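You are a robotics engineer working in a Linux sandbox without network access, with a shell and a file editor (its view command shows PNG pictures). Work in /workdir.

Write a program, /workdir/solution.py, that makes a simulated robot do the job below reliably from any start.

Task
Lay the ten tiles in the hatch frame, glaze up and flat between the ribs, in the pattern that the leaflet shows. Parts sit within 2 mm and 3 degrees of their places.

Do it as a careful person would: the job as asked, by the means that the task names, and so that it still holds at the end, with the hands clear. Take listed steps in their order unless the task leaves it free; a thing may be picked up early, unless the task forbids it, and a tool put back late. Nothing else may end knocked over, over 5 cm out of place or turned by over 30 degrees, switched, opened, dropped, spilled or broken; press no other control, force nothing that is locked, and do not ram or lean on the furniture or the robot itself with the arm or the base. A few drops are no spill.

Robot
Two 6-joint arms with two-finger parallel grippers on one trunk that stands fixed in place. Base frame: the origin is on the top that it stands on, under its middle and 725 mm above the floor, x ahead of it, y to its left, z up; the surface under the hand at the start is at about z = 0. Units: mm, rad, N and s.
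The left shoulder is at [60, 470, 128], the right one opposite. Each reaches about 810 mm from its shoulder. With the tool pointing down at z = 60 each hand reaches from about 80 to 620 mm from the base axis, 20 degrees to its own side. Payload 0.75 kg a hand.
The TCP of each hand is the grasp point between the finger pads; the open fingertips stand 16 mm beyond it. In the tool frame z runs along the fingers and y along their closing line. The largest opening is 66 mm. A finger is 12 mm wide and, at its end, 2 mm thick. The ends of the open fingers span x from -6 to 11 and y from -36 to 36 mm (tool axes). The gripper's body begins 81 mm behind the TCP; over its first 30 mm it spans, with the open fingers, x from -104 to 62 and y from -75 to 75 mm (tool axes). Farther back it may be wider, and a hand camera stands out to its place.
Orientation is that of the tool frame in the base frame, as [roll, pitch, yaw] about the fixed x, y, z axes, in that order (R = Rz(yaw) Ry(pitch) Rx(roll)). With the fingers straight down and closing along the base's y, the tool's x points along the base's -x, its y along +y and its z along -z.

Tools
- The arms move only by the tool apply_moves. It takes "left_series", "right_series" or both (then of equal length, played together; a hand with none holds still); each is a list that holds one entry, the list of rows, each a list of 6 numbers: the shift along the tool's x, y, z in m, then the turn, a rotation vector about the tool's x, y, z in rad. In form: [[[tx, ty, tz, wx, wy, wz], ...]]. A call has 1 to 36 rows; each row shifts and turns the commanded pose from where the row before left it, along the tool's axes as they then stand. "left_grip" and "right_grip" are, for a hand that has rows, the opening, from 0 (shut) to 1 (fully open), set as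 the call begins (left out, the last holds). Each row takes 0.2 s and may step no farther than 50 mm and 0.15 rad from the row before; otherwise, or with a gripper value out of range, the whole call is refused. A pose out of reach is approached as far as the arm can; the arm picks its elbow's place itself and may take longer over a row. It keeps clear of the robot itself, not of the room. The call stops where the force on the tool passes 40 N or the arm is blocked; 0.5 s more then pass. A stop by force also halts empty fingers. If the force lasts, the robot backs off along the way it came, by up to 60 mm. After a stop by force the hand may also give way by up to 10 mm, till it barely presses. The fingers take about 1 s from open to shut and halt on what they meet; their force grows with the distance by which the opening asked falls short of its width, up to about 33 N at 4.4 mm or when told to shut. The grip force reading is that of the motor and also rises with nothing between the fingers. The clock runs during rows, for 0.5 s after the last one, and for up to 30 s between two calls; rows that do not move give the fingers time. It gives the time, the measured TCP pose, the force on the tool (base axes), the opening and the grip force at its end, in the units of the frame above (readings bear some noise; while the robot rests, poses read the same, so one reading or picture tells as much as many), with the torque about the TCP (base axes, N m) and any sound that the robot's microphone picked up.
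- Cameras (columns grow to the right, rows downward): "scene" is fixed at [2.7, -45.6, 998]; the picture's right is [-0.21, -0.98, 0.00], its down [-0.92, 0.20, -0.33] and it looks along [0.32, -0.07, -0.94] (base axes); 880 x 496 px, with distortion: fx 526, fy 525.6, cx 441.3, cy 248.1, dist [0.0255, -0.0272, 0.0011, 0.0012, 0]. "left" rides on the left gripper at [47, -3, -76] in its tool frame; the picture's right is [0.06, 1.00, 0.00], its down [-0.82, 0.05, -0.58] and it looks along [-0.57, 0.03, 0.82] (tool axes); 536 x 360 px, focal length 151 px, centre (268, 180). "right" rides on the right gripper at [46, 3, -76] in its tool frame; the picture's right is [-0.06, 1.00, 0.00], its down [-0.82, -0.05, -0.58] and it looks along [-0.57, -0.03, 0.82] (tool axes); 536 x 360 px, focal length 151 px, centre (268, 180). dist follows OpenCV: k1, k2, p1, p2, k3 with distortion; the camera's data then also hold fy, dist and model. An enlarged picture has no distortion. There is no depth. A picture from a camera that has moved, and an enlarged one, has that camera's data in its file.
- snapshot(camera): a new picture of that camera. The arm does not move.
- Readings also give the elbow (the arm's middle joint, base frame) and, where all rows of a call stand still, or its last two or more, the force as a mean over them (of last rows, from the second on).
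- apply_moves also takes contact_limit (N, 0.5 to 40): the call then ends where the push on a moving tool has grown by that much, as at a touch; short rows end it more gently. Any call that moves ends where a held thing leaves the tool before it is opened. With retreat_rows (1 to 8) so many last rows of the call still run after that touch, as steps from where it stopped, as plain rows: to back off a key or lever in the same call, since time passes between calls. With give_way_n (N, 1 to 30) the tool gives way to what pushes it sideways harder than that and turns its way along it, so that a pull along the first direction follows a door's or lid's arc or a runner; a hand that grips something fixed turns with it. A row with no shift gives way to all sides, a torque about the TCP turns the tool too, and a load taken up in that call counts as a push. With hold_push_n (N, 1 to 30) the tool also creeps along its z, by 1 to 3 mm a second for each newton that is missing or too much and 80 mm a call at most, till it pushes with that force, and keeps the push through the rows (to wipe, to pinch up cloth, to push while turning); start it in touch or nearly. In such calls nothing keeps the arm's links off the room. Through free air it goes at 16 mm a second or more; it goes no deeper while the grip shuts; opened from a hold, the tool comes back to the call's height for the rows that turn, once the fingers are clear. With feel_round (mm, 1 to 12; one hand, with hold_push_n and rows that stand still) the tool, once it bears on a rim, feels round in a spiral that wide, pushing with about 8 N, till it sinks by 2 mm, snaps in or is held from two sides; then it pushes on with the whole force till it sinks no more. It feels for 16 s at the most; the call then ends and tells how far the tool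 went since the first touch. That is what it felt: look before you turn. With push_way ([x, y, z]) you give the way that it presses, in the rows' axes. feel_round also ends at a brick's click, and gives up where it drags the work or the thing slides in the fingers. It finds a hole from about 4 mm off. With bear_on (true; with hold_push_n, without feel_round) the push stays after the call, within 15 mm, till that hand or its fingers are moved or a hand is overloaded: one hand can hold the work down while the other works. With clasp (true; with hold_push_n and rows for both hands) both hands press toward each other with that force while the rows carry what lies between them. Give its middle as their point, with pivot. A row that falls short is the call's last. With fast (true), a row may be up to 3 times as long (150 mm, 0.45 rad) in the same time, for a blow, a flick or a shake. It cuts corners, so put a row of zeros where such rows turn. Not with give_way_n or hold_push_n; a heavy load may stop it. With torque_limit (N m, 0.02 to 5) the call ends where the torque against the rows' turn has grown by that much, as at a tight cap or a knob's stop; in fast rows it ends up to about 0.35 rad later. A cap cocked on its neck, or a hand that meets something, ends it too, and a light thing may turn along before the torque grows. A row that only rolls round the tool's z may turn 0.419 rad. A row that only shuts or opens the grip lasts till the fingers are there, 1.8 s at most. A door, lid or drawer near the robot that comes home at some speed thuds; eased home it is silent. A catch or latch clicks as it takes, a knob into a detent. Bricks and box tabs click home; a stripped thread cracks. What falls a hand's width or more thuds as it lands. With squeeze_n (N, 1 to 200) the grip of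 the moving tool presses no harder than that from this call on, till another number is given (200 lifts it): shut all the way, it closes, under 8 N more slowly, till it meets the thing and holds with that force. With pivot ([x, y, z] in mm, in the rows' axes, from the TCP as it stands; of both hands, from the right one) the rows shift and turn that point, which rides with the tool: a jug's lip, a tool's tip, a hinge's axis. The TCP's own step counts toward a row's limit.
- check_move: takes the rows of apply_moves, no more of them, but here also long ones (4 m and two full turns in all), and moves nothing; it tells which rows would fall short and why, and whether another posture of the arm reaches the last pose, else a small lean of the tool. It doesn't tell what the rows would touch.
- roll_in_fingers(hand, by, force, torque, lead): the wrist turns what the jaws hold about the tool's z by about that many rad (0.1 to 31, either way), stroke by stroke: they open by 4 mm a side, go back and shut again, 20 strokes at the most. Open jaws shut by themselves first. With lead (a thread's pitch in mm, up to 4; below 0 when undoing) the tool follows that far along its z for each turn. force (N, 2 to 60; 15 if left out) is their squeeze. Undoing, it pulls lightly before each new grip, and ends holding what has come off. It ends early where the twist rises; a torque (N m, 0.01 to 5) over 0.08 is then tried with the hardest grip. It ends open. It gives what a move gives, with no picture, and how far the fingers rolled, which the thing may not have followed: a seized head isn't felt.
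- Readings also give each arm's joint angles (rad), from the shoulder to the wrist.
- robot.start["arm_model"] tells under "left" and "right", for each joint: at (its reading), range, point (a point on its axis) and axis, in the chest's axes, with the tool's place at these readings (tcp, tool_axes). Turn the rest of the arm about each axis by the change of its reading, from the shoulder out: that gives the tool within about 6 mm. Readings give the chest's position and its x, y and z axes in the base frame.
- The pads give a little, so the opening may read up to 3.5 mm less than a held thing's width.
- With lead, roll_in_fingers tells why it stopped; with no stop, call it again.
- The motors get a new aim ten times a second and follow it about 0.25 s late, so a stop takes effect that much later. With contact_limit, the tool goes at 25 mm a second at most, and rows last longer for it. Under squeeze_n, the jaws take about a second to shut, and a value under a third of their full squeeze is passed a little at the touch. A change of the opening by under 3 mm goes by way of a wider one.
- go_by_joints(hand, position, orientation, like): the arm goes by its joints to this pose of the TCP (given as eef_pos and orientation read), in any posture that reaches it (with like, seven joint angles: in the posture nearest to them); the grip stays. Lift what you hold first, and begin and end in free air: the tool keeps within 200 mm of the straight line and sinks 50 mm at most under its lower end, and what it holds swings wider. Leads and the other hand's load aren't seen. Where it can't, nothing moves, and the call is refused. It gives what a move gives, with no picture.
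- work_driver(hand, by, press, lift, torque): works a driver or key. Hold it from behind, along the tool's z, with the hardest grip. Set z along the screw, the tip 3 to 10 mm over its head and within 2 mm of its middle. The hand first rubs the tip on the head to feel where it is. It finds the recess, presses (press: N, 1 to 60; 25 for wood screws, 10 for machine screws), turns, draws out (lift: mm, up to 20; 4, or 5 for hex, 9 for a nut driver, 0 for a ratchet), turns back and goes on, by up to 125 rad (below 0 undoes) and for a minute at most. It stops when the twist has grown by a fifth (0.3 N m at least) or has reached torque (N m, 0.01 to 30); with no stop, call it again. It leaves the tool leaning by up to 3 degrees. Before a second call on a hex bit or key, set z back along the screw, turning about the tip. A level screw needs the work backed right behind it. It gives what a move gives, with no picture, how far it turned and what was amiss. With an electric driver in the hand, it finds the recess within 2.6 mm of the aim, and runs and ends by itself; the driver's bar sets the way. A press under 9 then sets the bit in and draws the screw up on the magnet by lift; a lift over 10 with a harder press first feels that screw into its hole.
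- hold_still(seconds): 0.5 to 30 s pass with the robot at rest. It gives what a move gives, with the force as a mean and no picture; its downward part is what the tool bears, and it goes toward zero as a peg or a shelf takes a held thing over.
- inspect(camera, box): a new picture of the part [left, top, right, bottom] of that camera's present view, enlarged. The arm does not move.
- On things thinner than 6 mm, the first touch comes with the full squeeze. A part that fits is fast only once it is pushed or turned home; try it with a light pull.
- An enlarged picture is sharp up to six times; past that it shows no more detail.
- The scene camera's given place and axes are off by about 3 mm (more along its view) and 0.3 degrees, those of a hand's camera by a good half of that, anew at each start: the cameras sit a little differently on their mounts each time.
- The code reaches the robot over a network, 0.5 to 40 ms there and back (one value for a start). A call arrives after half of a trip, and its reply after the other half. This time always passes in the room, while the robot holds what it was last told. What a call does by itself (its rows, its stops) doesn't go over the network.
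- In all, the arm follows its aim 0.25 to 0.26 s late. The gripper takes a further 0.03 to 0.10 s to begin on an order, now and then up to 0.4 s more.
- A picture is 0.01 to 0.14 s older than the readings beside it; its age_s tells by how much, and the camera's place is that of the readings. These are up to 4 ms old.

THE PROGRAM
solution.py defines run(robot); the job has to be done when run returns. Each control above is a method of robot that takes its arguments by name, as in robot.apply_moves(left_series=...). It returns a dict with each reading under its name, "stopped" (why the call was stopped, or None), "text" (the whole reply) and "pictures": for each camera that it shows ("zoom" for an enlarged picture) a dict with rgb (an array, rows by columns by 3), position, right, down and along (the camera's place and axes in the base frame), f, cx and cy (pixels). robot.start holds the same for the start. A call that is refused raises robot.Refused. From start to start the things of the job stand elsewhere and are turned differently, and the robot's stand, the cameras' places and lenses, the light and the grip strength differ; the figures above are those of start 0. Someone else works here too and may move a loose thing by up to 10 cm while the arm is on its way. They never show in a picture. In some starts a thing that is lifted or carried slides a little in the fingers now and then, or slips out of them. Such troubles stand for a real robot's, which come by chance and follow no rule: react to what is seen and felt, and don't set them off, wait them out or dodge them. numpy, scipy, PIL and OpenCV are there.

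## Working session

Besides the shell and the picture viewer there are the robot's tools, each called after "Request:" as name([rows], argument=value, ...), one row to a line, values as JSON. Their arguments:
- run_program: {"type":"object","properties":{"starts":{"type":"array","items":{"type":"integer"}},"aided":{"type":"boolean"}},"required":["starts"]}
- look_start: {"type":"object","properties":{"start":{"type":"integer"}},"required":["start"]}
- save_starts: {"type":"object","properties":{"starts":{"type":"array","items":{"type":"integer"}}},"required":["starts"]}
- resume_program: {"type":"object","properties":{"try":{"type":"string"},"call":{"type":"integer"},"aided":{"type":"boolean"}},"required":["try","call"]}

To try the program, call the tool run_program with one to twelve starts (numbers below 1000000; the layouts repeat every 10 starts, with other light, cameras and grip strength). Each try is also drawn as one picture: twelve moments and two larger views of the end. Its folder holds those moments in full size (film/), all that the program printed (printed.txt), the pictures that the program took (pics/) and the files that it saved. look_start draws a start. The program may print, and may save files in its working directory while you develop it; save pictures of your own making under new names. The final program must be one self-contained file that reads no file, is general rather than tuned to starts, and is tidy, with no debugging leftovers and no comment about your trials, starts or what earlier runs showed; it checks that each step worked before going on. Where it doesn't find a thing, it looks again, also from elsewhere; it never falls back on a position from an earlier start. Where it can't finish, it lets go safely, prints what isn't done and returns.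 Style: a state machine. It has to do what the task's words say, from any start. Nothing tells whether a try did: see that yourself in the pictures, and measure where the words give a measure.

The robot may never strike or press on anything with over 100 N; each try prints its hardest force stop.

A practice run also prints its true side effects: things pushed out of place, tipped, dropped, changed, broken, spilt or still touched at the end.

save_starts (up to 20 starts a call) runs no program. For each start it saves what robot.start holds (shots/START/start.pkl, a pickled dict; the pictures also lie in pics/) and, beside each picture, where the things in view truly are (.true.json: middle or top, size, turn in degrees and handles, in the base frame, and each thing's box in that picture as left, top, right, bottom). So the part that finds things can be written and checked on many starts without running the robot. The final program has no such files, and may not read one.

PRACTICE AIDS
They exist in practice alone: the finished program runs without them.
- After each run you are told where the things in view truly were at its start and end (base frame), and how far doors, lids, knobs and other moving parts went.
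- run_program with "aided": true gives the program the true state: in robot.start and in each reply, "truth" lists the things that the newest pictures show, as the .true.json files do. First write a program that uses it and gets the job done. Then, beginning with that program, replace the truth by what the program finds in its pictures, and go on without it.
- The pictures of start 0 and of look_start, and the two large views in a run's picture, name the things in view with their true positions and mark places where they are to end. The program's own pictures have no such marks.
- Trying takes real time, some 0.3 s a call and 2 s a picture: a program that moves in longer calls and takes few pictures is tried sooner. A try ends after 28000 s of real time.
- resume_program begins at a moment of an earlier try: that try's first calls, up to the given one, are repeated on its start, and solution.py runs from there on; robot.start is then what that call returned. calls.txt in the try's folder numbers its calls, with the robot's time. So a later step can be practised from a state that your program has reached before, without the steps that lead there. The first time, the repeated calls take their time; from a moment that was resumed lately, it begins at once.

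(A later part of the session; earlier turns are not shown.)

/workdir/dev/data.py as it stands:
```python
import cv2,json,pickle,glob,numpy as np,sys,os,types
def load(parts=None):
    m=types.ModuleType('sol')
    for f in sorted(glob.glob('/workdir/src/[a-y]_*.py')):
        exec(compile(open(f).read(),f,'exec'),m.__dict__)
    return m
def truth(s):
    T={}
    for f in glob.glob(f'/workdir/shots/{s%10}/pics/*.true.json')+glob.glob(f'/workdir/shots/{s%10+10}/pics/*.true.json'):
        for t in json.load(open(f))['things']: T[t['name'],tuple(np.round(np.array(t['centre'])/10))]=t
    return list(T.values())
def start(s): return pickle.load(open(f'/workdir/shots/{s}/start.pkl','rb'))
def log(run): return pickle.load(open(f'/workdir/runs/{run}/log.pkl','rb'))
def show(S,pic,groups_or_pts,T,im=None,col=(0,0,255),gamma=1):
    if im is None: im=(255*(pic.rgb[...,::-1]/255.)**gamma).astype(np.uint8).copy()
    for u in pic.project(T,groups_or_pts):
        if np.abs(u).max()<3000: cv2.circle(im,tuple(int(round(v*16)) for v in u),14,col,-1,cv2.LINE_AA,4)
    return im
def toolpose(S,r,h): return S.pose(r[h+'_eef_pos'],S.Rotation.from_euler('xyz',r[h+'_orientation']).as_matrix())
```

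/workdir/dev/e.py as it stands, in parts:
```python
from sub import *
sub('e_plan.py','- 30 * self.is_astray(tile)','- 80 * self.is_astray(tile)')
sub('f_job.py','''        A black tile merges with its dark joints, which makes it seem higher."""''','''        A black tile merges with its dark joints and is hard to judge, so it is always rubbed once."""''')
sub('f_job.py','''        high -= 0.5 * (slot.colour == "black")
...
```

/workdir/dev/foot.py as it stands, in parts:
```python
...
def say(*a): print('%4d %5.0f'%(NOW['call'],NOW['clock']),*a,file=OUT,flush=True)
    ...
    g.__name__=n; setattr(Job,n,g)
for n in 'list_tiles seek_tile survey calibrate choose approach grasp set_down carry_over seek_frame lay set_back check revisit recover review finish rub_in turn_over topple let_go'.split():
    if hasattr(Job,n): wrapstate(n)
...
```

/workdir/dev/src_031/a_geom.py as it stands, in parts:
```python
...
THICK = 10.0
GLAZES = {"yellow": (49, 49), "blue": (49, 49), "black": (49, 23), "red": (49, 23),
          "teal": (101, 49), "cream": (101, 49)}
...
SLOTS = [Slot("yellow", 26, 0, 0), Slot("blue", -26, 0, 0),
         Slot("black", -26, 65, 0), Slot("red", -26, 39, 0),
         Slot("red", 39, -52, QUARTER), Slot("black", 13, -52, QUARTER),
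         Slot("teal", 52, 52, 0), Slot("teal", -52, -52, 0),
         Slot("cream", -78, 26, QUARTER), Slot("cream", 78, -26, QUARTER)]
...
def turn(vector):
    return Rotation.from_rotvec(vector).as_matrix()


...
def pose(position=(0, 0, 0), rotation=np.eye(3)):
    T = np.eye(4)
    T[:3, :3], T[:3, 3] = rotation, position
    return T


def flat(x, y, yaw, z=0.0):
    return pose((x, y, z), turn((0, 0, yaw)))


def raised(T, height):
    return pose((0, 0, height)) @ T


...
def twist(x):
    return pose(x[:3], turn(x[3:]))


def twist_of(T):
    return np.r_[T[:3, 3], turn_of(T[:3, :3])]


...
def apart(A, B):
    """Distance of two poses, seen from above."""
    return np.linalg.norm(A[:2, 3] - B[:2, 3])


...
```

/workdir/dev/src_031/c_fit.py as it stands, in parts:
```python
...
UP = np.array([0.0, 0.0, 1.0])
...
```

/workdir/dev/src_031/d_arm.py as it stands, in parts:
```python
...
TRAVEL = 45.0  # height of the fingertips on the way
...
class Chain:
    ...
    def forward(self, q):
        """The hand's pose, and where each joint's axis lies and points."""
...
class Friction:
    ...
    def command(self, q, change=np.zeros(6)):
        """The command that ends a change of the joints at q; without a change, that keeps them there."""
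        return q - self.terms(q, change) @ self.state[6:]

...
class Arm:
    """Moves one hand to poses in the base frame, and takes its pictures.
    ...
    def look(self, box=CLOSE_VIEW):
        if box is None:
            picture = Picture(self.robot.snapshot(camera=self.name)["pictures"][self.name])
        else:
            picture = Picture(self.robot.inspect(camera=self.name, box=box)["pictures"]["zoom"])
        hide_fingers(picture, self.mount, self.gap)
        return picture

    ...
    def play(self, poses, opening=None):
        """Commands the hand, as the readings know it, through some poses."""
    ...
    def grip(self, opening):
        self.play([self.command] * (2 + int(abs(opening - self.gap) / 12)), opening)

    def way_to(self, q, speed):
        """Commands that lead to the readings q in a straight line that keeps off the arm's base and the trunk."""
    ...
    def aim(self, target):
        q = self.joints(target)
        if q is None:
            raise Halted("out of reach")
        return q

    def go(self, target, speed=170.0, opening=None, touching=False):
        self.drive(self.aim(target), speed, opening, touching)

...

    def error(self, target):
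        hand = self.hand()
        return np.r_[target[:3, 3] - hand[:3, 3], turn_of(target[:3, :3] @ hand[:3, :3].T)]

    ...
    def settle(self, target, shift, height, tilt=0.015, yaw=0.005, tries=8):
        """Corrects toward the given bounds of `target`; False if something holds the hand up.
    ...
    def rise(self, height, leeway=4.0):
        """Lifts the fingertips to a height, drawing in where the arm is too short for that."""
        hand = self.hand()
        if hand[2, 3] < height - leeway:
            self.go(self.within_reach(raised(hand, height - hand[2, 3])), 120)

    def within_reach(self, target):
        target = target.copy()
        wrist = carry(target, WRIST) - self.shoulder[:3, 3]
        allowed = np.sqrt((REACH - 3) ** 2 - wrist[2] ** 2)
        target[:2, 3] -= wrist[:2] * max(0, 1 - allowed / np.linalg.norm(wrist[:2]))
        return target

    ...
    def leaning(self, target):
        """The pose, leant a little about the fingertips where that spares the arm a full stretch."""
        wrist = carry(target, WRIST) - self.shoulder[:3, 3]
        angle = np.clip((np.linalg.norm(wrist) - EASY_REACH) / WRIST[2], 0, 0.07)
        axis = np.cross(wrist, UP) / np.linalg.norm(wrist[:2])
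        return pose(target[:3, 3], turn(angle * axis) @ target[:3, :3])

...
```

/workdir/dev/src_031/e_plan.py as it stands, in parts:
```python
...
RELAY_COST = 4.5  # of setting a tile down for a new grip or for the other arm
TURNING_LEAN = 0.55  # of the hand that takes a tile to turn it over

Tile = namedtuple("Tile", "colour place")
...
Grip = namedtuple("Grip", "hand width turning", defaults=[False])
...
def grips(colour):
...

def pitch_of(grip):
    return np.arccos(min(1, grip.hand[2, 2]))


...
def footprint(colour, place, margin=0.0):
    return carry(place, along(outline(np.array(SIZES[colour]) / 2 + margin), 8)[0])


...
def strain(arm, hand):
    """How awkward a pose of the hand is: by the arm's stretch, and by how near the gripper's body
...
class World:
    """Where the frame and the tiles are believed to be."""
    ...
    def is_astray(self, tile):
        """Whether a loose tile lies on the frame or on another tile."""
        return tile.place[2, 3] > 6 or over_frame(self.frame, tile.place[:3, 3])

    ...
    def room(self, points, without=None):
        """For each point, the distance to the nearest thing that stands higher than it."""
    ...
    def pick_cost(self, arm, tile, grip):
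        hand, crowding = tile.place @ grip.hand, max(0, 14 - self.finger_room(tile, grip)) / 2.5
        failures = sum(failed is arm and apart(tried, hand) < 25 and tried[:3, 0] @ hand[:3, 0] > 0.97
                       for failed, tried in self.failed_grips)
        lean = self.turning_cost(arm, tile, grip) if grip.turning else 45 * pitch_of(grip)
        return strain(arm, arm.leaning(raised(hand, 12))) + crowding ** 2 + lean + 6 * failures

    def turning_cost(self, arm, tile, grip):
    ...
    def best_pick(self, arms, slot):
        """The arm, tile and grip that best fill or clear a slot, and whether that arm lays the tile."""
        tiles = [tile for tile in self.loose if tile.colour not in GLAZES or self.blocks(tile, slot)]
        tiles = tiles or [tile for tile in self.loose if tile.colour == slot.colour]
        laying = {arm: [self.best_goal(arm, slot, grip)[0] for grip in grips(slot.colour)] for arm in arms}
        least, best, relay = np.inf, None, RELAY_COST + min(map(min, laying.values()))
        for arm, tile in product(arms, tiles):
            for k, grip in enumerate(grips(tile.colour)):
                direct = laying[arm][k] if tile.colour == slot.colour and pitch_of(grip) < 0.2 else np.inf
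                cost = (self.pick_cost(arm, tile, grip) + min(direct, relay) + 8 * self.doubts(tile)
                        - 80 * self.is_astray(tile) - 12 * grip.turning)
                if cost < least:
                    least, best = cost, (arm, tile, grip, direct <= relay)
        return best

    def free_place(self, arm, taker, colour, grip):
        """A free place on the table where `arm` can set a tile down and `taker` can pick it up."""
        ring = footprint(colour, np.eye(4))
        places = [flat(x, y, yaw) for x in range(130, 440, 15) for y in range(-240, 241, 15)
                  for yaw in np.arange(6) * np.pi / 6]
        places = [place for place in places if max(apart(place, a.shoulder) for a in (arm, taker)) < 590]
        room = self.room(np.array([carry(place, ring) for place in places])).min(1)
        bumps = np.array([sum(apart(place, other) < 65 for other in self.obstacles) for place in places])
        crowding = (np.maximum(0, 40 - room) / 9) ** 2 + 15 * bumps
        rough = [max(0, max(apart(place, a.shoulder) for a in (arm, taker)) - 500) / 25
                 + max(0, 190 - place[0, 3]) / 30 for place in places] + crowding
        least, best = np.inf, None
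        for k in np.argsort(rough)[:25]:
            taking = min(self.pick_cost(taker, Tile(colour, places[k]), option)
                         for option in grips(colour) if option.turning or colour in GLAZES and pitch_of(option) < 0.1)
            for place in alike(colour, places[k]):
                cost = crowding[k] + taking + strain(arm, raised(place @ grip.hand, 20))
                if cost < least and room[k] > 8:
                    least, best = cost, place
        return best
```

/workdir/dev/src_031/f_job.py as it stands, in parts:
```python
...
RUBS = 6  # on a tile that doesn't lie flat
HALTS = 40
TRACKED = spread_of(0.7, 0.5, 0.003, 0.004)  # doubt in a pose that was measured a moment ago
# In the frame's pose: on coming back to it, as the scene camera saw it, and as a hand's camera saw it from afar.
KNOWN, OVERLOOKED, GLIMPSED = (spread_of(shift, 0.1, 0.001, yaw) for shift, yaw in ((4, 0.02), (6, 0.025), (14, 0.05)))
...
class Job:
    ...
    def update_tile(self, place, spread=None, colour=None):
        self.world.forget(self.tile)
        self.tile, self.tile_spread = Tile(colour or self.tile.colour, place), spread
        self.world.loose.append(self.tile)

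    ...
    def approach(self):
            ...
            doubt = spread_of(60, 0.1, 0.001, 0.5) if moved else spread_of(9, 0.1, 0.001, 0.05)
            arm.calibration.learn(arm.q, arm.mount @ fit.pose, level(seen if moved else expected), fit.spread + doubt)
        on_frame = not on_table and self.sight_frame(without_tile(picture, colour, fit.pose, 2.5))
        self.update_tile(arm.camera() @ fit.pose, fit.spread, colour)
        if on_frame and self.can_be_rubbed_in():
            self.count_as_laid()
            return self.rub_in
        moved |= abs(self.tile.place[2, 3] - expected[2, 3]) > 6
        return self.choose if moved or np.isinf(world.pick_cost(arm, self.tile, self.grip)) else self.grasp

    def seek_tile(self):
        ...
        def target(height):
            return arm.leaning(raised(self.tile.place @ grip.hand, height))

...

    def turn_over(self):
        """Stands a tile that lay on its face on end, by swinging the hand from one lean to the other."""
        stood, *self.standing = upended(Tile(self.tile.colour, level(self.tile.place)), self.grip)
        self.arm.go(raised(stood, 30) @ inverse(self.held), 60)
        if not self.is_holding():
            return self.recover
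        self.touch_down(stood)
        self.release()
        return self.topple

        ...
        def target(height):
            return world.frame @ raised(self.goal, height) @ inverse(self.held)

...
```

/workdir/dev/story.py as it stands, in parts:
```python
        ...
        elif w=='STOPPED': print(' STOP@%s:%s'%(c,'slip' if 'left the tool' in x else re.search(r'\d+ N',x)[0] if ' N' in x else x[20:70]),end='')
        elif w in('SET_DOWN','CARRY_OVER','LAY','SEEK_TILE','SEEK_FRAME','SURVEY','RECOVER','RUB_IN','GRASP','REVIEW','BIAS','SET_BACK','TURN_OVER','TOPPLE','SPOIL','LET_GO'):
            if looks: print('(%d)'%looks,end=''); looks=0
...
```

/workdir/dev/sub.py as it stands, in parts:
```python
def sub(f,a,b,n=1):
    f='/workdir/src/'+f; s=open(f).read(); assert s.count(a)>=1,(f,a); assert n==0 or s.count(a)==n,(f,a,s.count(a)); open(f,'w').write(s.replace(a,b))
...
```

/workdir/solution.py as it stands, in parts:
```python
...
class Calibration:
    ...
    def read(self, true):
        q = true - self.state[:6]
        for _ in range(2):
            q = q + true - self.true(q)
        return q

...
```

```bash
cd /workdir/dev; cat > t.py <<'EOF'
from replay import *
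COL={'long':'teal','square':'blue','narrow':'red'}
for s in range(10):
    class R: start=start(s)
    arms=[Arm(R,'left'),Arm(R,'right')]; w=World([a.shoulder for a in arms]); T=truth(s)
    F=[t for t in T if 'frame' in t['name']][0]; w.frame=flat(*F['centre'][:2],np.radians(F['yaw']))@pose((0,-8.5,0))
    w.loose=[Tile(COL[t['name'].split()[0]],flat(*t['centre'][:2],np.radians(t['yaw']))) for t in T if 'tile' in t['name']]
    print(s,[round(min(w.pick_cost(a,t,g) for a in arms for g in grips(t.colour))) for t in w.loose])
# the share of random moves of up to 100 mm after which the best grip is costly
rng=np.random.default_rng(0); C=[]
for s in range(10):
    class R: start=start(s)
    arms=[Arm(R,'left'),Arm(R,'right')]; w=World([a.shoulder for a in arms]); T=truth(s)
    F=[t for t in T if 'frame' in t['name']][0]; w.frame=flat(*F['centre'][:2],np.radians(F['yaw']))@pose((0,-8.5,0))
    L=[Tile(COL[t['name'].split()[0]],flat(*t['centre'][:2],np.radians(t['yaw']))) for t in T if 'tile' in t['name']]
    for k in range(70):
        i=rng.integers(len(L)); a=rng.uniform(-np.pi,np.pi); t=Tile(L[i].colour,pose(rng.uniform(50,100)*np.r_[np.cos(a),np.sin(a),0])@L[i].place)
        w.loose=L[:i]+[t]+L[i+1:]; P=footprint(t.colour,t.place)
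        if w.room(P,t).min()<3 or min(np.linalg.norm(P[:,:2]-f[:2,3],axis=1).min()-r for f,r in w.feet)<-8: continue
        c=min(w.pick_cost(a,t,g) for a in arms for g in grips(t.colour)); C.append(c)
        if c>22: print(s,t.colour,twist_of(t.place)[[0,1,5]]*[1,1,57.3],'cost %.0f'%c,'r',[round(apart(t.place,a.shoulder)) for a in arms],'room %.0f'%w.room(P,t).min())
C=np.array(C); print(len(C),[(x,round((C>x).mean(),3)) for x in (10,20,30,50,1e9)])
EOF
time python3 t.py
```

```text
0 [0, 19, 5, 0, 13, 0, 0, 0, 0, 0]
1 [0, 17, 0, 0, 0, 0, 0, 0, 0, 0]
2 [0, 3, 1, 0, 0, 0, 0, 1, 0, 0]
3 [12, 5, 0, 0, 0, 0, 0, 5, 0, 0]
4 [1, 6, 1, 0, 0, 1, 7, 9, 0, 0]
5 [0, 2, 4, 0, 16, 0, 6, 8, 0, 0]
6 [0, 8, 11, 0, 0, 0, 0, 0, 0, 3]
7 [0, 6, 3, 0, 0, 0, 0, 3, 0, 0]
8 [15, 18, 7, 0, 0, 1, 10, 0, 0, 0]
9 [1, 3, 0, 1, 0, 0, 0, 1, 0, 0]
0 teal [543.9  18.3 -60. ] cost 34 r [662, 688] room 142
0 teal [515.6  33.8 -60. ] cost 23 r [631, 679] room 112
0 teal [557.7  45.6 -60. ] cost 36 r [654, 717] room 152
1 teal [594.1 164.7 -57. ] cost 39 r [615, 830] room 159
1 teal [594.  116.4 -57. ] cost 44 r [640, 793] room 132
1 teal [611.  124.3 -57. ] cost 50 r [650, 811] room 151
1 teal [545.1  50.  -57. ] cost 32 r [642, 711] room 63
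1 teal [609.8 153.2 -57. ] cost 49 r [635, 831] room 166
1 teal [594.7 105.4 -57. ] cost 44 r [647, 786] room 127
1 teal [615.5 125.8 -57. ] cost 52 r [653, 815] room 155
3 teal [559.4 209.5 -91. ] cost 25 r [563, 843] room 122
3 red [ 565.4 -268.2  -10. ] cost 25 r [895, 544] room 173
3 teal [562.4 141.6 -91. ] cost 28 r [600, 792] room 127
3 teal [ 134.7 -338.    12. ] cost 22 r [811, 152] room 51
4 red [ 576.5 -126.   -31. ] cost 35 r [789, 621] room 129
4 red [556.4 -99.6 -31. ] cost 30 r [755, 619] room 133
4 red [577.5 -67.1 -31. ] cost 41 r [746, 656] room 143
4 red [564.2 355.1 -96. ] cost 24 r [517, 967] room 57
5 teal [ 560.9 -517.   -90. ] cost 23 r [1107, 503] room 109
6 teal [131.3 299.6  30. ] cost 37 r [185, 773] room 134
6 teal [561.5 273.8 -74. ] cost 24 r [538, 897] room 138
6 teal [127.5 318.3  30. ] cost 203 r [166, 791] room 152
6 teal [165.5 340.   30. ] cost 151 r [167, 817] room 114
6 teal [ 561.1 -155.1  -89. ] cost 26 r [801, 592] room 96
8 teal [ 571.9  218.4 -101. ] cost 30 r [570, 858] room 85
8 teal [  71.1 -304.4   -2. ] cost 256 r [774, 166] room 131
8 teal [ 595.2  113.3 -101. ] cost inf r [643, 792] room 100
8 teal [ 562.6  236.1 -101. ] cost 25 r [554, 867] room 74
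8 teal [ 569.7  175.9 -101. ] cost 28 r [588, 823] room 91
8 teal [ 561.7  232.9 -101. ] cost 25 r [555, 864] room 73
8 red [556.6   1.  -77. ] cost 38 r [683, 684] room 66
515 [(10, np.float64(0.159)), (20, np.float64(0.08)), (30, np.float64(0.033)), (50, np.float64(0.01)), (1000000000.0, np.float64(0.002))]
real	1m9.004s
user	1m8.410s
sys	0m0.181s
```

```bash
cd /workdir/dev; python3 - <<'EOF'
from sub import *
sub('e_plan.py','''TURNING_LEAN = 0.55''','''DRAG_COST = 25.0  # of drawing a tile over the table, out of a spot where it is hard to grip
DRAG = 50.0  # how far it is drawn
TURNING_LEAN = 0.55''')
sub('e_plan.py','''def pitch_of(grip):''','''def pokes():
    """Grips of no width, to drag a tile by its top. The hand leans back, so that its camera faces the tile."""
    for yaw, lean in product(np.arange(12) * np.pi / 6, (0, 0.25, 0.5)):
        yield Grip(flat(0, 0, yaw, THICK + 5 * lean) @ twist((0, 0, 0, 0, -lean, 0)), 0)


def pitch_of(grip):''')
sub('e_plan.py','''        return strain(arm, arm.leaning(raised(hand, 12))) + crowding ** 2 + lean + 6 * failures
''','''        dragging = 0 if grip.width else np.inf if self.is_astray(tile) else DRAG_COST
        return strain(arm, arm.leaning(raised(hand, 12))) + crowding ** 2 + lean + dragging + 6 * failures
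''')
sub('e_plan.py','''            for k, grip in enumerate(grips(tile.colour)):
                direct = laying[arm][k] if tile.colour == slot.colour and pitch_of(grip) < 0.2 else np.inf
''','''            for k, grip in enumerate([*grips(tile.colour), *pokes()]):
                fit_to_lay = tile.colour == slot.colour and grip.width and pitch_of(grip) < 0.2
                direct = laying[arm][k] if fit_to_lay else np.inf
''')
sub('e_plan.py','''    def free_place(self, arm, taker, colour, grip):''','''    def drag_place(self, arm, tile, poke):
        """The place, along a free way, to which a tile is best drawn; None if it is hemmed in."""
        least, best = np.inf, None
        for yaw in np.arange(12) * np.pi / 6:
            way = [pose(share * DRAG * turn(yaw * UP)[:, 0]) @ tile.place for share in (0.3, 0.65, 1)]
            if self.room(np.array([footprint(tile.colour, place) for place in way]), tile).min() > 2:
                cost = strain(arm, way[-1] @ poke.hand) + min(
                    strain(arm, way[-1] @ grip.hand) + 45 * pitch_of(grip) for grip in grips(tile.colour))
                cost += (max(0, 25 - self.room(footprint(tile.colour, way[-1]), tile).min()) / 5) ** 2
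                if cost < least:
                    least, best = cost, way[-1]
        return best

    def free_place(self, arm, taker, colour, grip):''')
sub('d_arm.py','''    def error(self, target):''','''    def draw(self, target, shift):
        """Presses on the way to `target`, and keeps pressing while the hand goes on by a shift."""
        way = [self.aim(pose(share * shift) @ target) for share in np.linspace(0, 1, 9)]
        aims = [self.chain.forward(self.friction.command(q, q - before))[0] for before, q in zip(way, way[1:])]
        self.play(self.way_to(way[0], 20) + aims + aims[-1:])

    def error(self, target):''')
sub('f_job.py','''        return self.choose if moved or np.isinf(world.pick_cost(arm, self.tile, self.grip)) else self.grasp
''','''        if moved or np.isinf(world.pick_cost(arm, self.tile, self.grip)):
            return self.choose
        return self.grasp if self.grip.width else self.drag
''')
sub('f_job.py','''    def turn_over(self):''','''    def drag(self):
        """Presses the shut fingers on a tile that can't be gripped where it lies, and draws it into the open.
        The next look at it tells whether it has followed."""
        arm, world = self.arm, self.world
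        hand, place = arm.leaning(self.tile.place @ self.grip.hand), world.drag_place(arm, self.tile, self.grip)
        world.failed_grips.append((arm, hand))
        if place is None:
            return self.choose
        shift = (place - self.tile.place)[:3, 3]
        arm.go(arm.within_reach(raised(hand, 28)), 80, 0)
        arm.go(raised(hand, 5), 40)
        arm.settle(raised(hand, 5), 3.0, 1.5, 0.05, 0.2, tries=3)
        arm.draw(raised(hand, -PRESS), shift)
        self.update_tile(place)
        arm.go(raised(pose(shift) @ hand, 15), 60, touching=True)
        arm.rise(TRAVEL)
        return self.choose

    def turn_over(self):''')
sub('f_job.py','''HALTS = 40
''','''HALTS = 40
PRESS = 5.0  # how far below a tile's top the fingers aim while they drag it
''')
EOF
sed -i "s/turn_over topple let_go'/turn_over topple let_go drag'/" foot.py
sed -i "s/'SPOIL','LET_GO')/'SPOIL','LET_GO','DRAG')/" story.py
cat > exp_drag.py <<'EOF'

# ======== development: drags tiles about (toward an arm's base, or far out), then lets the program fetch them
RNG=np.random.default_rng(int(time.time())); SP={'goal':None,'n':0,'done':set(),'last':None}
def near_truth(P):
    T=NOW['truth']; T=T['things'] if isinstance(T,dict) else T
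    t=min((t for t in T if 'tile' in t['name']),key=lambda t:apart(pose(t['centre']),P)); return np.array(t['centre']),t['yaw'],t['tilt']
_draw=Arm.draw
def draw(self,target,shift):
    a=near_truth(target); f0=np.array(NOW['force_'+self.name]); _draw(self,target,shift); f=np.array(NOW['force_'+self.name]); e=-self.error(pose(shift)@target)[:3]
    self.look(); b=near_truth(pose(shift/2)@target)
    say('   DRAWN r=%.0f lean %.2f press %.0f'%(apart(target,self.shoulder),np.arccos(target[2,2]),PRESS),'wanted',shift[:2],'got',(b[0]-a[0])[:2],'turn',(b[1]-a[1]+45)%90-45,'tilt',b[2],'hand-target',e,'force',f0,f)
Arm.draw=draw
_pick=World.best_pick
def best_pick(w,arms,slot):
    global PRESS
    PRESS=float(RNG.choice([3,5,7])); SP['goal']=None
    r=_pick(w,arms,slot)
    if r is None or slot in SP['done'] or w.is_astray(r[1]) or r[1].colour not in GLAZES: return r
    t=r[1]; arm=min(arms,key=lambda a:apart(a.shoulder,t.place)); d=apart(arm.shoulder,t.place); u=np.r_[(t.place-arm.shoulder)[:2,3]/d,0]
    if d<340:
        step=[s for s in range(70,14,-4) if np.linalg.norm(footprint(t.colour,pose(-s*u)@t.place)[:,:2]-arm.shoulder[:2,3],axis=1).min()>112]; step=-step[0] if step else 0
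    elif d>500 and t.place[0,3]<545 and abs(t.place[1,3])<330: step=min(60,650-d)
    else: step=0
    if abs(step)>14 and SP['n']<4:
        P=pose(step*u)@t.place
        if min(w.room(footprint(t.colour,pose(step*k*u)@t.place),t).min() for k in (.3,.6,1))>8:
            c,g=min(((w.pick_cost(arm,t,g)+strain(arm,P@g.hand),g) for g in pokes()),key=lambda x:x[0])
            if c<110: SP['goal']=P; SP['n']+=1; NOW['job'].attempts[slot]=0; say('SPOIL drag',d,step); return arm,t,g,False
    SP['done'].add(slot); SP['n']=0
    return r
World.best_pick=best_pick
_place=World.drag_place
def drag_place(w,arm,tile,poke):
    if SP['goal'] is None: say('   RESCUE',tile.colour,'r=%.0f'%apart(tile.place,arm.shoulder)); return _place(w,arm,tile,poke)
    return pose(np.r_[(SP['goal']-tile.place)[:2,3],0])@tile.place
World.drag_place=drag_place
EOF
cat > t.py <<'EOF'
from replay import *
import time
class R: start=start(1)
arms=[Arm(R,'left'),Arm(R,'right')]; w=World([a.shoulder for a in arms]); w.frame=flat(279,-131,np.radians(-94))@pose((0,-8.5,0))
for c,x,y,a in (('teal',164,-341,-16),('teal',127.5,318,30),('teal',71,-304,-2),('teal',595,113,-101),('teal',170,-400,-58),('teal',162,-330,-2),('teal',79,38,20),('teal',75,0,90)):
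    t=Tile(c,flat(x,y,np.radians(a))); w.loose=[t]; t0=time.time(); r=w.best_pick(arms,SLOTS[7]); t1=time.time()
    if r is None: print(x,y,None); continue
    P=None if r[2].width else w.drag_place(r[0],t,r[2])
    print(x,y,a,r[0].name,'width',r[2].width,'lean %.2f'%pitch_of(r[2]),'cost %.0f'%w.pick_cost(*r[:3]),None if P is None else (P-t.place)[:2,3],'%.1f %.1f s'%(t1-t0,time.time()-t1))
EOF
python3 t.py; cd ..; dev/build.sh dev/foot.py dev/exp_drag.py
```

```text
164 -341 -16 right width 0 lean 0.00 cost 31 [43.3 25. ] 0.5 0.8 s
127.5 318 30 left width 0 lean 0.00 cost 31 [ 25.  -43.3] 0.5 0.8 s
71 -304 -2 right width 0 lean 0.00 cost 30 [ 0. 50.] 0.5 0.8 s
595 113 -101 left width 0 lean 0.25 cost 66 [-43.3  25. ] 0.3 0.2 s
170 -400 -58 right width 0 lean 0.25 cost 43 [25.  43.3] 0.5 0.8 s
162 -330 -2 right width 49 lean 0.30 cost 15 None 0.5 0.0 s
79 38 20 right width 49 lean 0.14 cost 18 None 0.6 0.0 s
75 0 90 left width 0 lean 0.25 cost 47 [50.  0.] 0.6 0.6 s
2176 solution.py
```

Request:
run_program(starts=[8421,45128,11746], aided=true)

```text
start 8421: the program ran to its end; ended at 1026 s after 650 calls; force stops 0; side effects: none; picture: runs/032_start8421/film.png
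truly, at the start (base frame, mm): hatch frame middle [279.0, -131.0, 7.0], turned -94.0 degrees; long tile middle [244.0, -306.0, 5.0], turned -14.0 degrees; long tile middle [521.0, 135.0, 5.0], turned -57.0 degrees; long tile middle [413.0, -519.0, 5.0], turned -69.0 degrees; long tile middle [183.0, 68.0, 5.0], turned -5.0 degrees; square tile middle [320.0, -490.0, 5.0], turned -75.0 degrees; square tile middle [334.0, 123.0, 5.0], turned -95.0 degrees; narrow tile middle [412.0, 84.0, 5.0], turned -52.0 degrees; narrow tile middle [352.0, -360.0, 5.0], turned 25.0 degrees; narrow tile middle [208.0, 192.0, 5.0], turned -1.0 degrees; narrow tile middle [266.0, -559.0, 5.0], turned 33.0 degrees; leaflet middle [623.0, -213.0, 133.0], turned -108.0 degrees
truly, at the end (base frame, mm): hatch frame middle [279.0, -131.0, 7.0], turned -94.0 degrees; long tile middle [318.0, -186.0, 13.0], turned 85.0 degrees; long tile middle [223.0, -75.0, 13.0], turned 86.0 degrees; long tile middle [302.0, -56.0, 13.0], turned -4.0 degrees; long tile middle [239.0, -206.0, 13.0], turned 175.0 degrees; square tile middle [272.0, -105.0, 13.0], turned -4.0 degrees; square tile middle [269.0, -157.0, 13.0], turned -94.0 degrees; narrow tile middle [338.0, -110.0, 13.0], turned -94.0 degrees; narrow tile middle [311.0, -108.0, 13.0], turned 86.0 degrees; narrow tile middle [216.0, -165.0, 13.0], turned -5.0 degrees; narrow tile middle [218.0, -140.0, 13.0], turned -5.0 degrees
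grasp was interrupted: stopped in row 5 (right hand): the held thing left the tool; the commanded pose is now the measured one
carry_over was interrupted: stopped in row 15 (right hand): the held thing left the tool; the commanded pose is now the measured one
grasp was interrupted: out of reach
All ten tiles are laid.

start 45128: the program ran to its end; ended at 1029 s after 627 calls; force stops 2, the hardest at 51 N; side effects: none; picture: runs/032_start45128/film.png
truly, at the start (base frame, mm): hatch frame middle [351.0, -144.0, 7.0], turned -98.0 degrees; long tile middle [162.0, -330.0, 5.0], turned -2.0 degrees; long tile middle [525.0, 144.0, 5.0], turned -101.0 degrees; long tile middle [488.0, -403.0, 5.0], turned -92.0 degrees; long tile middle [272.0, 32.0, 5.0], turned -1.0 degrees; square tile middle [266.0, -433.0, 5.0], turned -110.0 degrees; square tile middle [422.0, 185.0, 5.0], turned -119.0 degrees; narrow tile middle [460.0, 21.0, 5.0], turned -77.0 degrees; narrow tile middle [402.0, -398.0, 5.0], turned -27.0 degrees; narrow tile middle [281.0, 201.0, 5.0], turned 14.0 degrees; narrow tile middle [370.0, -515.0, 5.0], turned 25.0 degrees; leaflet middle [641.0, -235.0, 133.0], turned -92.0 degrees
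truly, at the end (base frame, mm): hatch frame middle [352.0, -143.0, 7.0], turned -98.0 degrees; long tile middle [388.0, -201.0, 13.0], turned -98.0 degrees; long tile middle [299.0, -84.0, 13.0], turned -98.0 degrees; long tile middle [307.0, -216.0, 13.0], turned -7.0 degrees; long tile middle [379.0, -69.0, 13.0], turned -7.0 degrees; square tile middle [346.0, -117.0, 13.0], turned -8.0 degrees; square tile middle [340.0, -168.0, 13.0], turned -99.0 degrees; narrow tile middle [290.0, -148.0, 13.0], turned -8.0 degrees; narrow tile middle [385.0, -122.0, 13.0], turned -97.0 degrees; narrow tile middle [287.0, -174.0, 13.0], turned 173.0 degrees; narrow tile middle [411.0, -125.0, 13.0], turned 83.0 degrees
drag was interrupted: stopped in row 5 (right hand): the force on the tool passed its limit at 50 N (the readings are from after the stop); the commanded pose is now the measured one
drag was interrupted: stopped in row 5 (right hand): the force on the tool passed its limit at 51 N (the readings are from after the stop); the commanded pose is now the measured one
All ten tiles are laid.

start 11746: the program ran to its end; ended at 1018 s after 626 calls; force stops 3, the hardest at 50 N; side effects: none; picture: runs/032_start11746/film.png
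truly, at the start (base frame, mm): hatch frame middle [329.0, 67.0, 7.0], turned -102.0 degrees; long tile middle [284.0, -122.0, 5.0], turned 7.0 degrees; long tile middle [487.0, 330.0, 5.0], turned -74.0 degrees; long tile middle [505.0, -148.0, 5.0], turned -89.0 degrees; long tile middle [137.0, 249.0, 5.0], turned 30.0 degrees; square tile middle [350.0, -223.0, 5.0], turned -84.0 degrees; square tile middle [358.0, 400.0, 5.0], turned -106.0 degrees; narrow tile middle [372.0, 258.0, 5.0], turned -110.0 degrees; narrow tile middle [415.0, -133.0, 5.0], turned -3.0 degrees; narrow tile middle [302.0, 488.0, 5.0], turned 25.0 degrees; narrow tile middle [447.0, -315.0, 5.0], turned -16.0 degrees; leaflet middle [678.0, 19.0, 133.0], turned -88.0 degrees
truly, at the end (base frame, mm): hatch frame middle [329.0, 66.0, 7.0], turned -102.0 degrees; long tile middle [361.0, 6.0, 13.0], turned -102.0 degrees; long tile middle [281.0, 130.0, 13.0], turned 78.0 degrees; long tile middle [279.0, -2.0, 13.0], turned 168.0 degrees; long tile middle [362.0, 139.0, 13.0], turned 168.0 degrees; square tile middle [326.0, 94.0, 13.0], turned -102.0 degrees; square tile middle [315.0, 43.0, 13.0], turned 168.0 degrees; narrow tile middle [390.0, 80.0, 13.0], turned -102.0 degrees; narrow tile middle [364.0, 85.0, 13.0], turned -102.0 degrees; narrow tile middle [262.0, 40.0, 13.0], turned 168.0 degrees; narrow tile middle [267.0, 67.0, 13.0], turned -12.0 degrees
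drag was interrupted: stopped in row 5 (left hand): the force on the tool passed its limit at 50 N (the readings are from after the stop); the commanded pose is now the measured one
drag was interrupted: stopped in row 6 (left hand): the force on the tool passed its limit at 41 N (the readings are from after the stop); the commanded pose is now the measured one
drag was interrupted: stopped in row 6 (left hand): the force on the tool passed its limit at 49 N (the readings are from after the stop); the commanded pose is now the measured one
All ten tiles are laid.
```

```bash
cd /workdir; cp dev/sol_031.py solution.py; python3 dev/story.py $(cd runs; ls -d 032_*) | cut -c1-330; grep -h "DRAWN\|RESCUE\|SPOIL\|STOPPED\|TEXT" runs/032_*/log.txt | cut -c1-220
```

```text
== 032_start11746 survey@0 spoil@10
10 30s yellow(26,0): Al drag@12 spoil@18 Al drag@20 spoil@26 Al drag@29 Al g down Al g c lay(3) [0.1/-0.3]
81 139s blue(-26,0): Ar g down Al g c lay(4) [0.5/-0.1]
125 204s black(-26,65): Al23 g c lay(3) [0.6/0.3?] rub [0.3/0.4] spoil@160
160 253s red(-26,39): Al0 drag@162 spoil@168 Al0 drag@171 Ar49 g down Al49 g c lay(4) [0.3/0.4]
226 356s red(39,-52): Al23 g down Al23 g c lay(4) [0.8/0.4]
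273 429s black(13,-52): Ar49 g c lay(6) [1.3/2.6?] rub [0.9/2.0]
327 500s teal(52,52): Ar g c lay(2) [0.9/-0.2]
352 559s teal(-52,-52): Al g c lay(4) [0.3/0.4] spoil@383
383 600s cream(-78,26): Al drag@385 STOP@388:50 N recover@388 survey@391 spoil@394 Al drag@396 spoil@402 Ar drag@407 spoil@414 Al drag@419 STOP@422:41 N recover@422 survey@425 Al drag@431 STOP@434:49 N recover@434 survey@437 Al drag@443 Al g c lay(2) [0.3/-0.0]
471 770s cream(78,-26): Ar g Ar g c lay(4) [1.0/2.7 RIDE1/21?] rub [0.5/0.3]
559 884s review@559 yell [0.5/-0.1] blul [0.5/-0.1] blal [0.3/0.8] redl [0.4/0.4] redl [0.6/0.6] blal [0.7/0.1] tear [0.6/0.6] teal [0.5/0.4] crel [0.3/0.2] crel [0.4/0.5]
625 1012s review@625
 626 1018 real 1338 cpu 101
== 032_start45128 survey@0
28 92s yellow(26,0): Al g down Ar g c lay(3) [0.5/-0.1] spoil@73
73 157s blue(-26,0): Ar drag@75 Ar g down Ar g c lay(3) [0.4/0.1] spoil@127
127 233s black(-26,65): Ar0 drag@129 spoil@135 Ar0 drag@137 STOP@140:50 N recover@140 survey@143 spoil@146 Ar0 drag@148 STOP@151:51 N recover@151 survey@154 spoil@157 Ar0 drag@159 Ar23 g c lay(4) [0.5/0.1?] rub [0.3/0.2]
206 352s red(-26,39): Ar49 g c lay(2) [0.5/0.1]
230 394s red(39,-52): Al49 Al49 g down Ar23 g c lay(3) [0.5/0.3] spoil@277
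278 472s black(13,-52): Al0 drag@281 spoil@287 Ar0 drag@293 Al23 g down Ar49 g c lay(2) [0.9/2.3?] rub [0.7/1.7] spoil@370
371 637s teal(52,52): Al drag@374 Ar g down Ar g c lay(2) [0.4/0.4]
428 737s teal(-52,-52): Al g blocked@440 Al g down Ar g c lay(3) [0.7/0.5]
494 847s cream(-78,26): Ar g c lay(4) [0.2/-0.4]
541 899s cream(78,-26): Ar g c lay(2) [0.6/0.2]
566 934s review@566 yelr [0.6/0.2] blur [0.3/-0.1] blar [0.3/1.2] redr [0.7/-0.1] redr [0.3/0.6] blar [0.4/1.2] tear [0.4/-0.2] tear [0.2/0.3] crer [0.5/0.2] crer [0.2/0.3]
626 1022s review@626
 627 1029 real 1296 cpu 98
== 032_start8421 survey@0
11 35s yellow(26,0): Al g down Ar g blocked@37 c lay(3) [0.3/-0.1] spoil@57
57 99s blue(-26,0): Ar drag@59 spoil@65 Ar drag@67 Ar g c lay(4) [0.2/-0.2] spoil@101
101 160s black(-26,65): Ar0 drag@103 spoil@109 Al0 drag@113 spoil@119 Al0 drag@121 spoil@127 Ar0 drag@132 Ar49 g c lay(3) [0.1/0.9?] rub [0.5/0.3] spoil@176
176 286s red(-26,39): Ar0 drag@178 spoil@184 Ar0 drag@186 spoil@192 Al0 drag@196 spoil@202 Al0 drag@204 Ar23 g c lay(3) [0.4/0.2] spoil@245
246 386s red(39,-52): Al0 drag@248 Al49 g down Ar23 g c lay(2) [0.3/0.3]
293 462s black(13,-52): Ar49 g down Ar49 g c lay(2) [n1 0.2/0.9?] Ar49(3) rub blocked@334 [0.3/1.4] spoil@342
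342 546s teal(52,52): Ar drag@344 spoil@350 Al drag@355 Ar g STOP@371:slip recover@371 seek_tile@373 Ar g down Ar g c STOP@410:slip recover@410 seek_tile@412 Ar Ar(6) g c lay(3) [0.3/0.7]
441 728s teal(-52,-52): Al g recover@443 survey@445 Al g blocked@454 blocked@457 blocked@460 blocked@463 Al g blocked@473 blocked@476 blocked@485 Al g down Ar g c lay(4) [0.7/0.4]
542 868s cream(-78,26): Ar g c lay(2) [0.7/-0.1]
563 899s cream(78,-26): Ar g c lay(2) [0.4/-0.1]
589 938s review@589 yelr [0.1/0.1] blur [0.5/0.2] blar [0.2/1.2] redr [0.3/0.1] redr [0.7/0.2] blar [0.1/1.4] tear [0.3/0.2] tear [0.8/0.4] crer [0.6/-0.0] crer [0.5/0.1]
649 1022s review@649
 650 1026 real 1343 cpu 107
  10    30 SPOIL drag 314.60226856582017 -70
  16    45    DRAWN r=315 lean 0.00 press 7 wanted [-68.4  14.9] got [-57.  12.] turn 0.0 tilt 0 hand-target [ 9.8 -2.7  7.9] force [-3.7  0.9 -3. ] [14.7 -2.5 11.4]
  18    48 SPOIL drag 244.60226856582014 -70
  24    57    DRAWN r=248 lean 0.00 press 5 wanted [-71.4  18.4] got [-60.  17.] turn 0.0 tilt 0 hand-target [10.1 -1.8  6. ] force [-3.1  1.3 -1.4] [13.7 -5.  10.5]
  26    60 SPOIL drag 174.60226856582017 -38
  33    70    DRAWN r=179 lean 0.25 press 3 wanted [-41.1   9.7] got [-33.   7.] turn 0.0 tilt 0 hand-target [ 5.9 -1.7  2.9] force [-1.1  1.9 -2.6] [14.2 -3.2  7.2]
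 160   253 SPOIL drag 254.99572149068376 -70
 166   267    DRAWN r=245 lean 0.00 press 3 wanted [-59.9  -5.6] got [-52.  -5.] turn 0.0 tilt 0 hand-target [5.  0.5 4.1] force [-3.3 -1.  -2.5] [11.7  1.5  2.3]
 168   269 SPOIL drag 184.99572149068374 -46
 175   281    DRAWN r=190 lean 0.25 press 5 wanted [-51.3  -3.1] got [-42.  -2.] turn 0.0 tilt 0 hand-target [8.9 0.5 5.2] force [-1.8 -0.6 -3. ] [15.9  1.2 15. ]
 383   600 SPOIL drag 240.68788477188704 -70
 388   611   STOPPED stopped in row 5 (left hand): the force on the tool passed its limit at 50 N (the readings are from after the stop); the commanded pose is now the measured one
 394   622 SPOIL drag 240.88268967702737 -70
 400   635    DRAWN r=238 lean 0.00 press 3 wanted [-19.2  64.6] got [-17.  59.] turn 0.0 tilt 0 hand-target [ 2.5 -5.6  3.5] force [ 2.4 -1.7 -1.6] [  2.2 -13.8   1.9]
 402   638 SPOIL drag 554.2393348214066 60
 412   662    DRAWN r=547 lean 0.50 press 5 wanted [54.5 39.4] got [56. 40.] turn -1.0 tilt 0 hand-target [1.3 1.3 4.9] force [ 1.4  0.4 -0.3] [-3.8 -0.6  5.9]
 414   665 SPOIL drag 170.88268967702737 -30
 422   684   STOPPED stopped in row 6 (left hand): the force on the tool passed its limit at 41 N (the readings are from after the stop); the commanded pose is now the measured one
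 431   702    RESCUE cream r=175
 434   707   STOPPED stopped in row 6 (left hand): the force on the tool passed its limit at 49 N (the readings are from after the stop); the commanded pose is now the measured one
 443   724    RESCUE cream r=175
 447   731    DRAWN r=175 lean 0.00 press 3 wanted [ 25.  -43.3] got [ 23. -44.] turn 0.0 tilt 0 hand-target [-1.3  1.3  2.5] force [-1.1 -0.5 -2. ] [-8.2 14.1 15.2]
  73   157 SPOIL drag 206.60441861046556 -62
  79   171    DRAWN r=215 lean 0.25 press 3 wanted [-68.4 -16. ] got [-60. -12.] turn 0.0 tilt 0 hand-target [9.1 1.9 3.5] force [-0.9  1.4 -2.3] [15.1  5.  11.7]
 127   233 SPOIL drag 310.1526103179078 -70
 133   247    DRAWN r=321 lean 0.00 press 5 wanted [-81.3   2. ] got [-72.   2.] turn 0.0 tilt 0 hand-target [10.  -1.6  7.6] force [-3.3  0.6 -2.7] [16.3 -0.7 12. ]
 135   250 SPOIL drag 240.15261031790774 -70
 140   257   STOPPED stopped in row 5 (right hand): the force on the tool passed its limit at 50 N (the readings are from after the stop); the commanded pose is now the measured one
 146   266 SPOIL drag 234.46646234100754 -70
 151   275   STOPPED stopped in row 5 (right hand): the force on the tool passed its limit at 51 N (the readings are from after the stop); the commanded pose is now the measured one
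 157   285 SPOIL drag 234.670253765102 -70
 163   296    DRAWN r=246 lean 0.00 press 3 wanted [-81.    6.6] got [-70.   6.] turn 0.0 tilt 0 hand-target [11.1 -1.4  5.6] force [-4.3  1.6 -4.3] [16.  -0.5 12. ]
 277   465 SPOIL drag 601.4636719356457 48.53632806435428
 285   490    DRAWN r=599 lean 0.50 press 7 wanted [ 36.7 -35.3] got [ 38. -38.] turn 0.0 tilt 0 hand-target [ 1.2 -2.1  8.8] force [ 3.6 -5.4 -0.4] [-12.7  17.4   5.6]
 287   493 SPOIL drag 625.2759318489215 24.72406815107854
 297   521    DRAWN r=634 lean 0.50 press 3 wanted [13.2  9.7] got [12.  8.] turn 0.0 tilt 0 hand-target [-0.6  1.   2. ] force [ 5.5  7.5 -1. ] [-15.8 -19.3   2.2]
 370   632 SPOIL drag 568.1460861722787 60
 378   654    DRAWN r=564 lean 0.50 press 3 wanted [ 53.6 -34.7] got [ 53. -36.] turn 0.0 tilt 0 hand-target [ 0.9 -1.2  4. ] force [-3.4  3.7 -1.8] [-14.9  11.7   4. ]
  57    99 SPOIL drag 257.93975450098503 -70
  63   111    DRAWN r=259 lean 0.00 press 3 wanted [-71.5   0.5] got [-65.   0.] turn 0.0 tilt 0 hand-target [ 6.6 -0.5  3.6] force [-0.3  0.5 -0.3] [13.4  0.6  9.2]
  65   114 SPOIL drag 187.93975450098506 -46
  71   124    DRAWN r=194 lean 0.25 press 3 wanted [-51.6   5. ] got [-43.   3.] turn 0.0 tilt 0 hand-target [ 7.8 -1.1  3.5] force [ 0.9 -0.6 -2. ] [14.1 -1.5 11. ]
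 101   160 SPOIL drag 223.53429726108905 -70
 107   173    DRAWN r=224 lean 0.25 press 5 wanted [-66.4  23.4] got [-57.  19.] turn 0.0 tilt 0 hand-target [ 8.7 -2.7  4.5] force [-1.3  0.7 -1.3] [14.6 -4.2 15.1]
 109   176 SPOIL drag 526.4243908368027 60
 117   194    DRAWN r=527 lean 0.00 press 7 wanted [ 38.2 -45.3] got [ 41. -47.] turn 0.0 tilt 0 hand-target [ 0.9 -0.4  7.4] force [-4.8  4.6 -1.5] [-19.3  23.3   2.6]
 119   197 SPOIL drag 586.4243908368026 60
 125   209    DRAWN r=589 lean 0.50 press 5 wanted [ 37.2 -44.4] got [ 39. -44.] turn 0.0 tilt 0 hand-target [ 1.1 -0.4  5.3] force [ 1.5 -2.2 -1.2] [-15.7  19.3   3.3]
 127   212 SPOIL drag 153.53429726108905 -18
 136   232    DRAWN r=161 lean 0.25 press 3 wanted [-22.9  10.2] got [-18.   8.] turn 0.0 tilt 0 hand-target [ 3.4 -1.8  2.6] force [-1.6  0.  -0.8] [12.1 -3.7  9. ]
 176   286 SPOIL drag 306.7455687141757 -70
 182   296    DRAWN r=312 lean 0.00 press 7 wanted [-68.8 -30.8] got [-59. -27.] turn 0.0 tilt 0 hand-target [8.3 3.  8. ] force [-3.3  0.2 -1.6] [12.4  5.3 12.1]
 184   299 SPOIL drag 236.74556871417573 -70
 190   308    DRAWN r=241 lean 0.00 press 5 wanted [-70.1 -25.1] got [-58. -21.] turn 0.0 tilt 0 hand-target [10.2  3.4  6.1] force [-0.5  0.6  0.2] [12.7  7.1 14.4]
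 192   310 SPOIL drag 320.97604271970204 -70
 200   326    DRAWN r=321 lean 0.00 press 7 wanted [-34.6  60.9] got [-31.  52.] turn 0.0 tilt 0 hand-target [ 4.5 -7.9  8. ] force [-0.9  2.2 -2.4] [  8.1 -12.9  10.5]
 202   328 SPOIL drag 250.97604271970204 -70
 208   337    DRAWN r=255 lean 0.00 press 7 wanted [-33.8  66.1] got [-28.  55.] turn 0.0 tilt 0 hand-target [ 6.8 -9.4  7.7] force [-1.9  1.8 -1.2] [  7.8 -14.4  13.7]
 245   381 SPOIL drag 188.60970282570298 -58
 252   396    DRAWN r=187 lean 0.25 press 3 wanted [-29.4  48.9] got [-26.  41.] turn 0.0 tilt 0 hand-target [ 3.5 -6.   3.3] force [ 2.  -0.7 -1.5] [  8.2 -12.7   7.7]
 342   546 SPOIL drag 236.04219329776407 -70
 348   556    DRAWN r=246 lean 0.00 press 5 wanted [-60.1 -52.7] got [-53. -47.] turn 0.0 tilt 0 hand-target [7.7 6.2 5.6] force [ 2.2  1.2 -1.9] [9.6 9.  9.9]
 350   559 SPOIL drag 571.8088038817664 60
 359   580    DRAWN r=574 lean 0.50 press 3 wanted [ 46.2 -34.4] got [ 47. -34.] turn 1.0 tilt 0 hand-target [ 0.9 -1.2  3. ] force [ 0.  -2.  -1.2] [-19.5  16.9   1.5]
 371   603   STOPPED stopped in row 5 (right hand): the held thing left the tool; the commanded pose is now the measured one
 410   674   STOPPED stopped in row 15 (right hand): the held thing left the tool; the commanded pose is now the measured one
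```

```bash
cd /workdir/dev; python3 - <<'EOF'
from sub import *
sub('f_job.py','''PRESS = 5.0  # how far below a tile's top the fingers aim while they drag it
''','')
sub('f_job.py','''        shift = (place - self.tile.place)[:3, 3]
''','''        shift = (place - self.tile.place)[:3, 3]
        depth = 1.6 + apart(hand, arm.shoulder) / 250  # the arm is stiffer near its base
''')
sub('f_job.py','arm.draw(raised(hand, -PRESS), shift)','arm.draw(raised(hand, -depth), shift)')
s=open('exp_drag.py').read()
s=s.replace("    global PRESS\n    PRESS=float(RNG.choice([3,5,7])); SP['goal']=None\n","    SP['goal']=None\n")
s=s.replace(" press %.0f'%(apart(target,self.shoulder),np.arccos(target[2,2]),PRESS)","'%(apart(target,self.shoulder),np.arccos(target[2,2]))")
s=s.replace(".min()>112]",".min()>106]").replace("if d<340:","if d<380:").replace("elif d>500 and","elif RNG.random()<.4 and d>500 and")
s+='''
_cost=World.pick_cost
def pick_cost(w,arm,tile,grip): return _cost(w,arm,tile,grip)+100*(grip.width>0 and apart(tile.place,arm.shoulder)<195)
World.pick_cost=pick_cost
'''
open('exp_drag.py','w').write(s)
EOF
cd ..; dev/build.sh dev/foot.py dev/exp_drag.py
```

```text
2179 solution.py
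```

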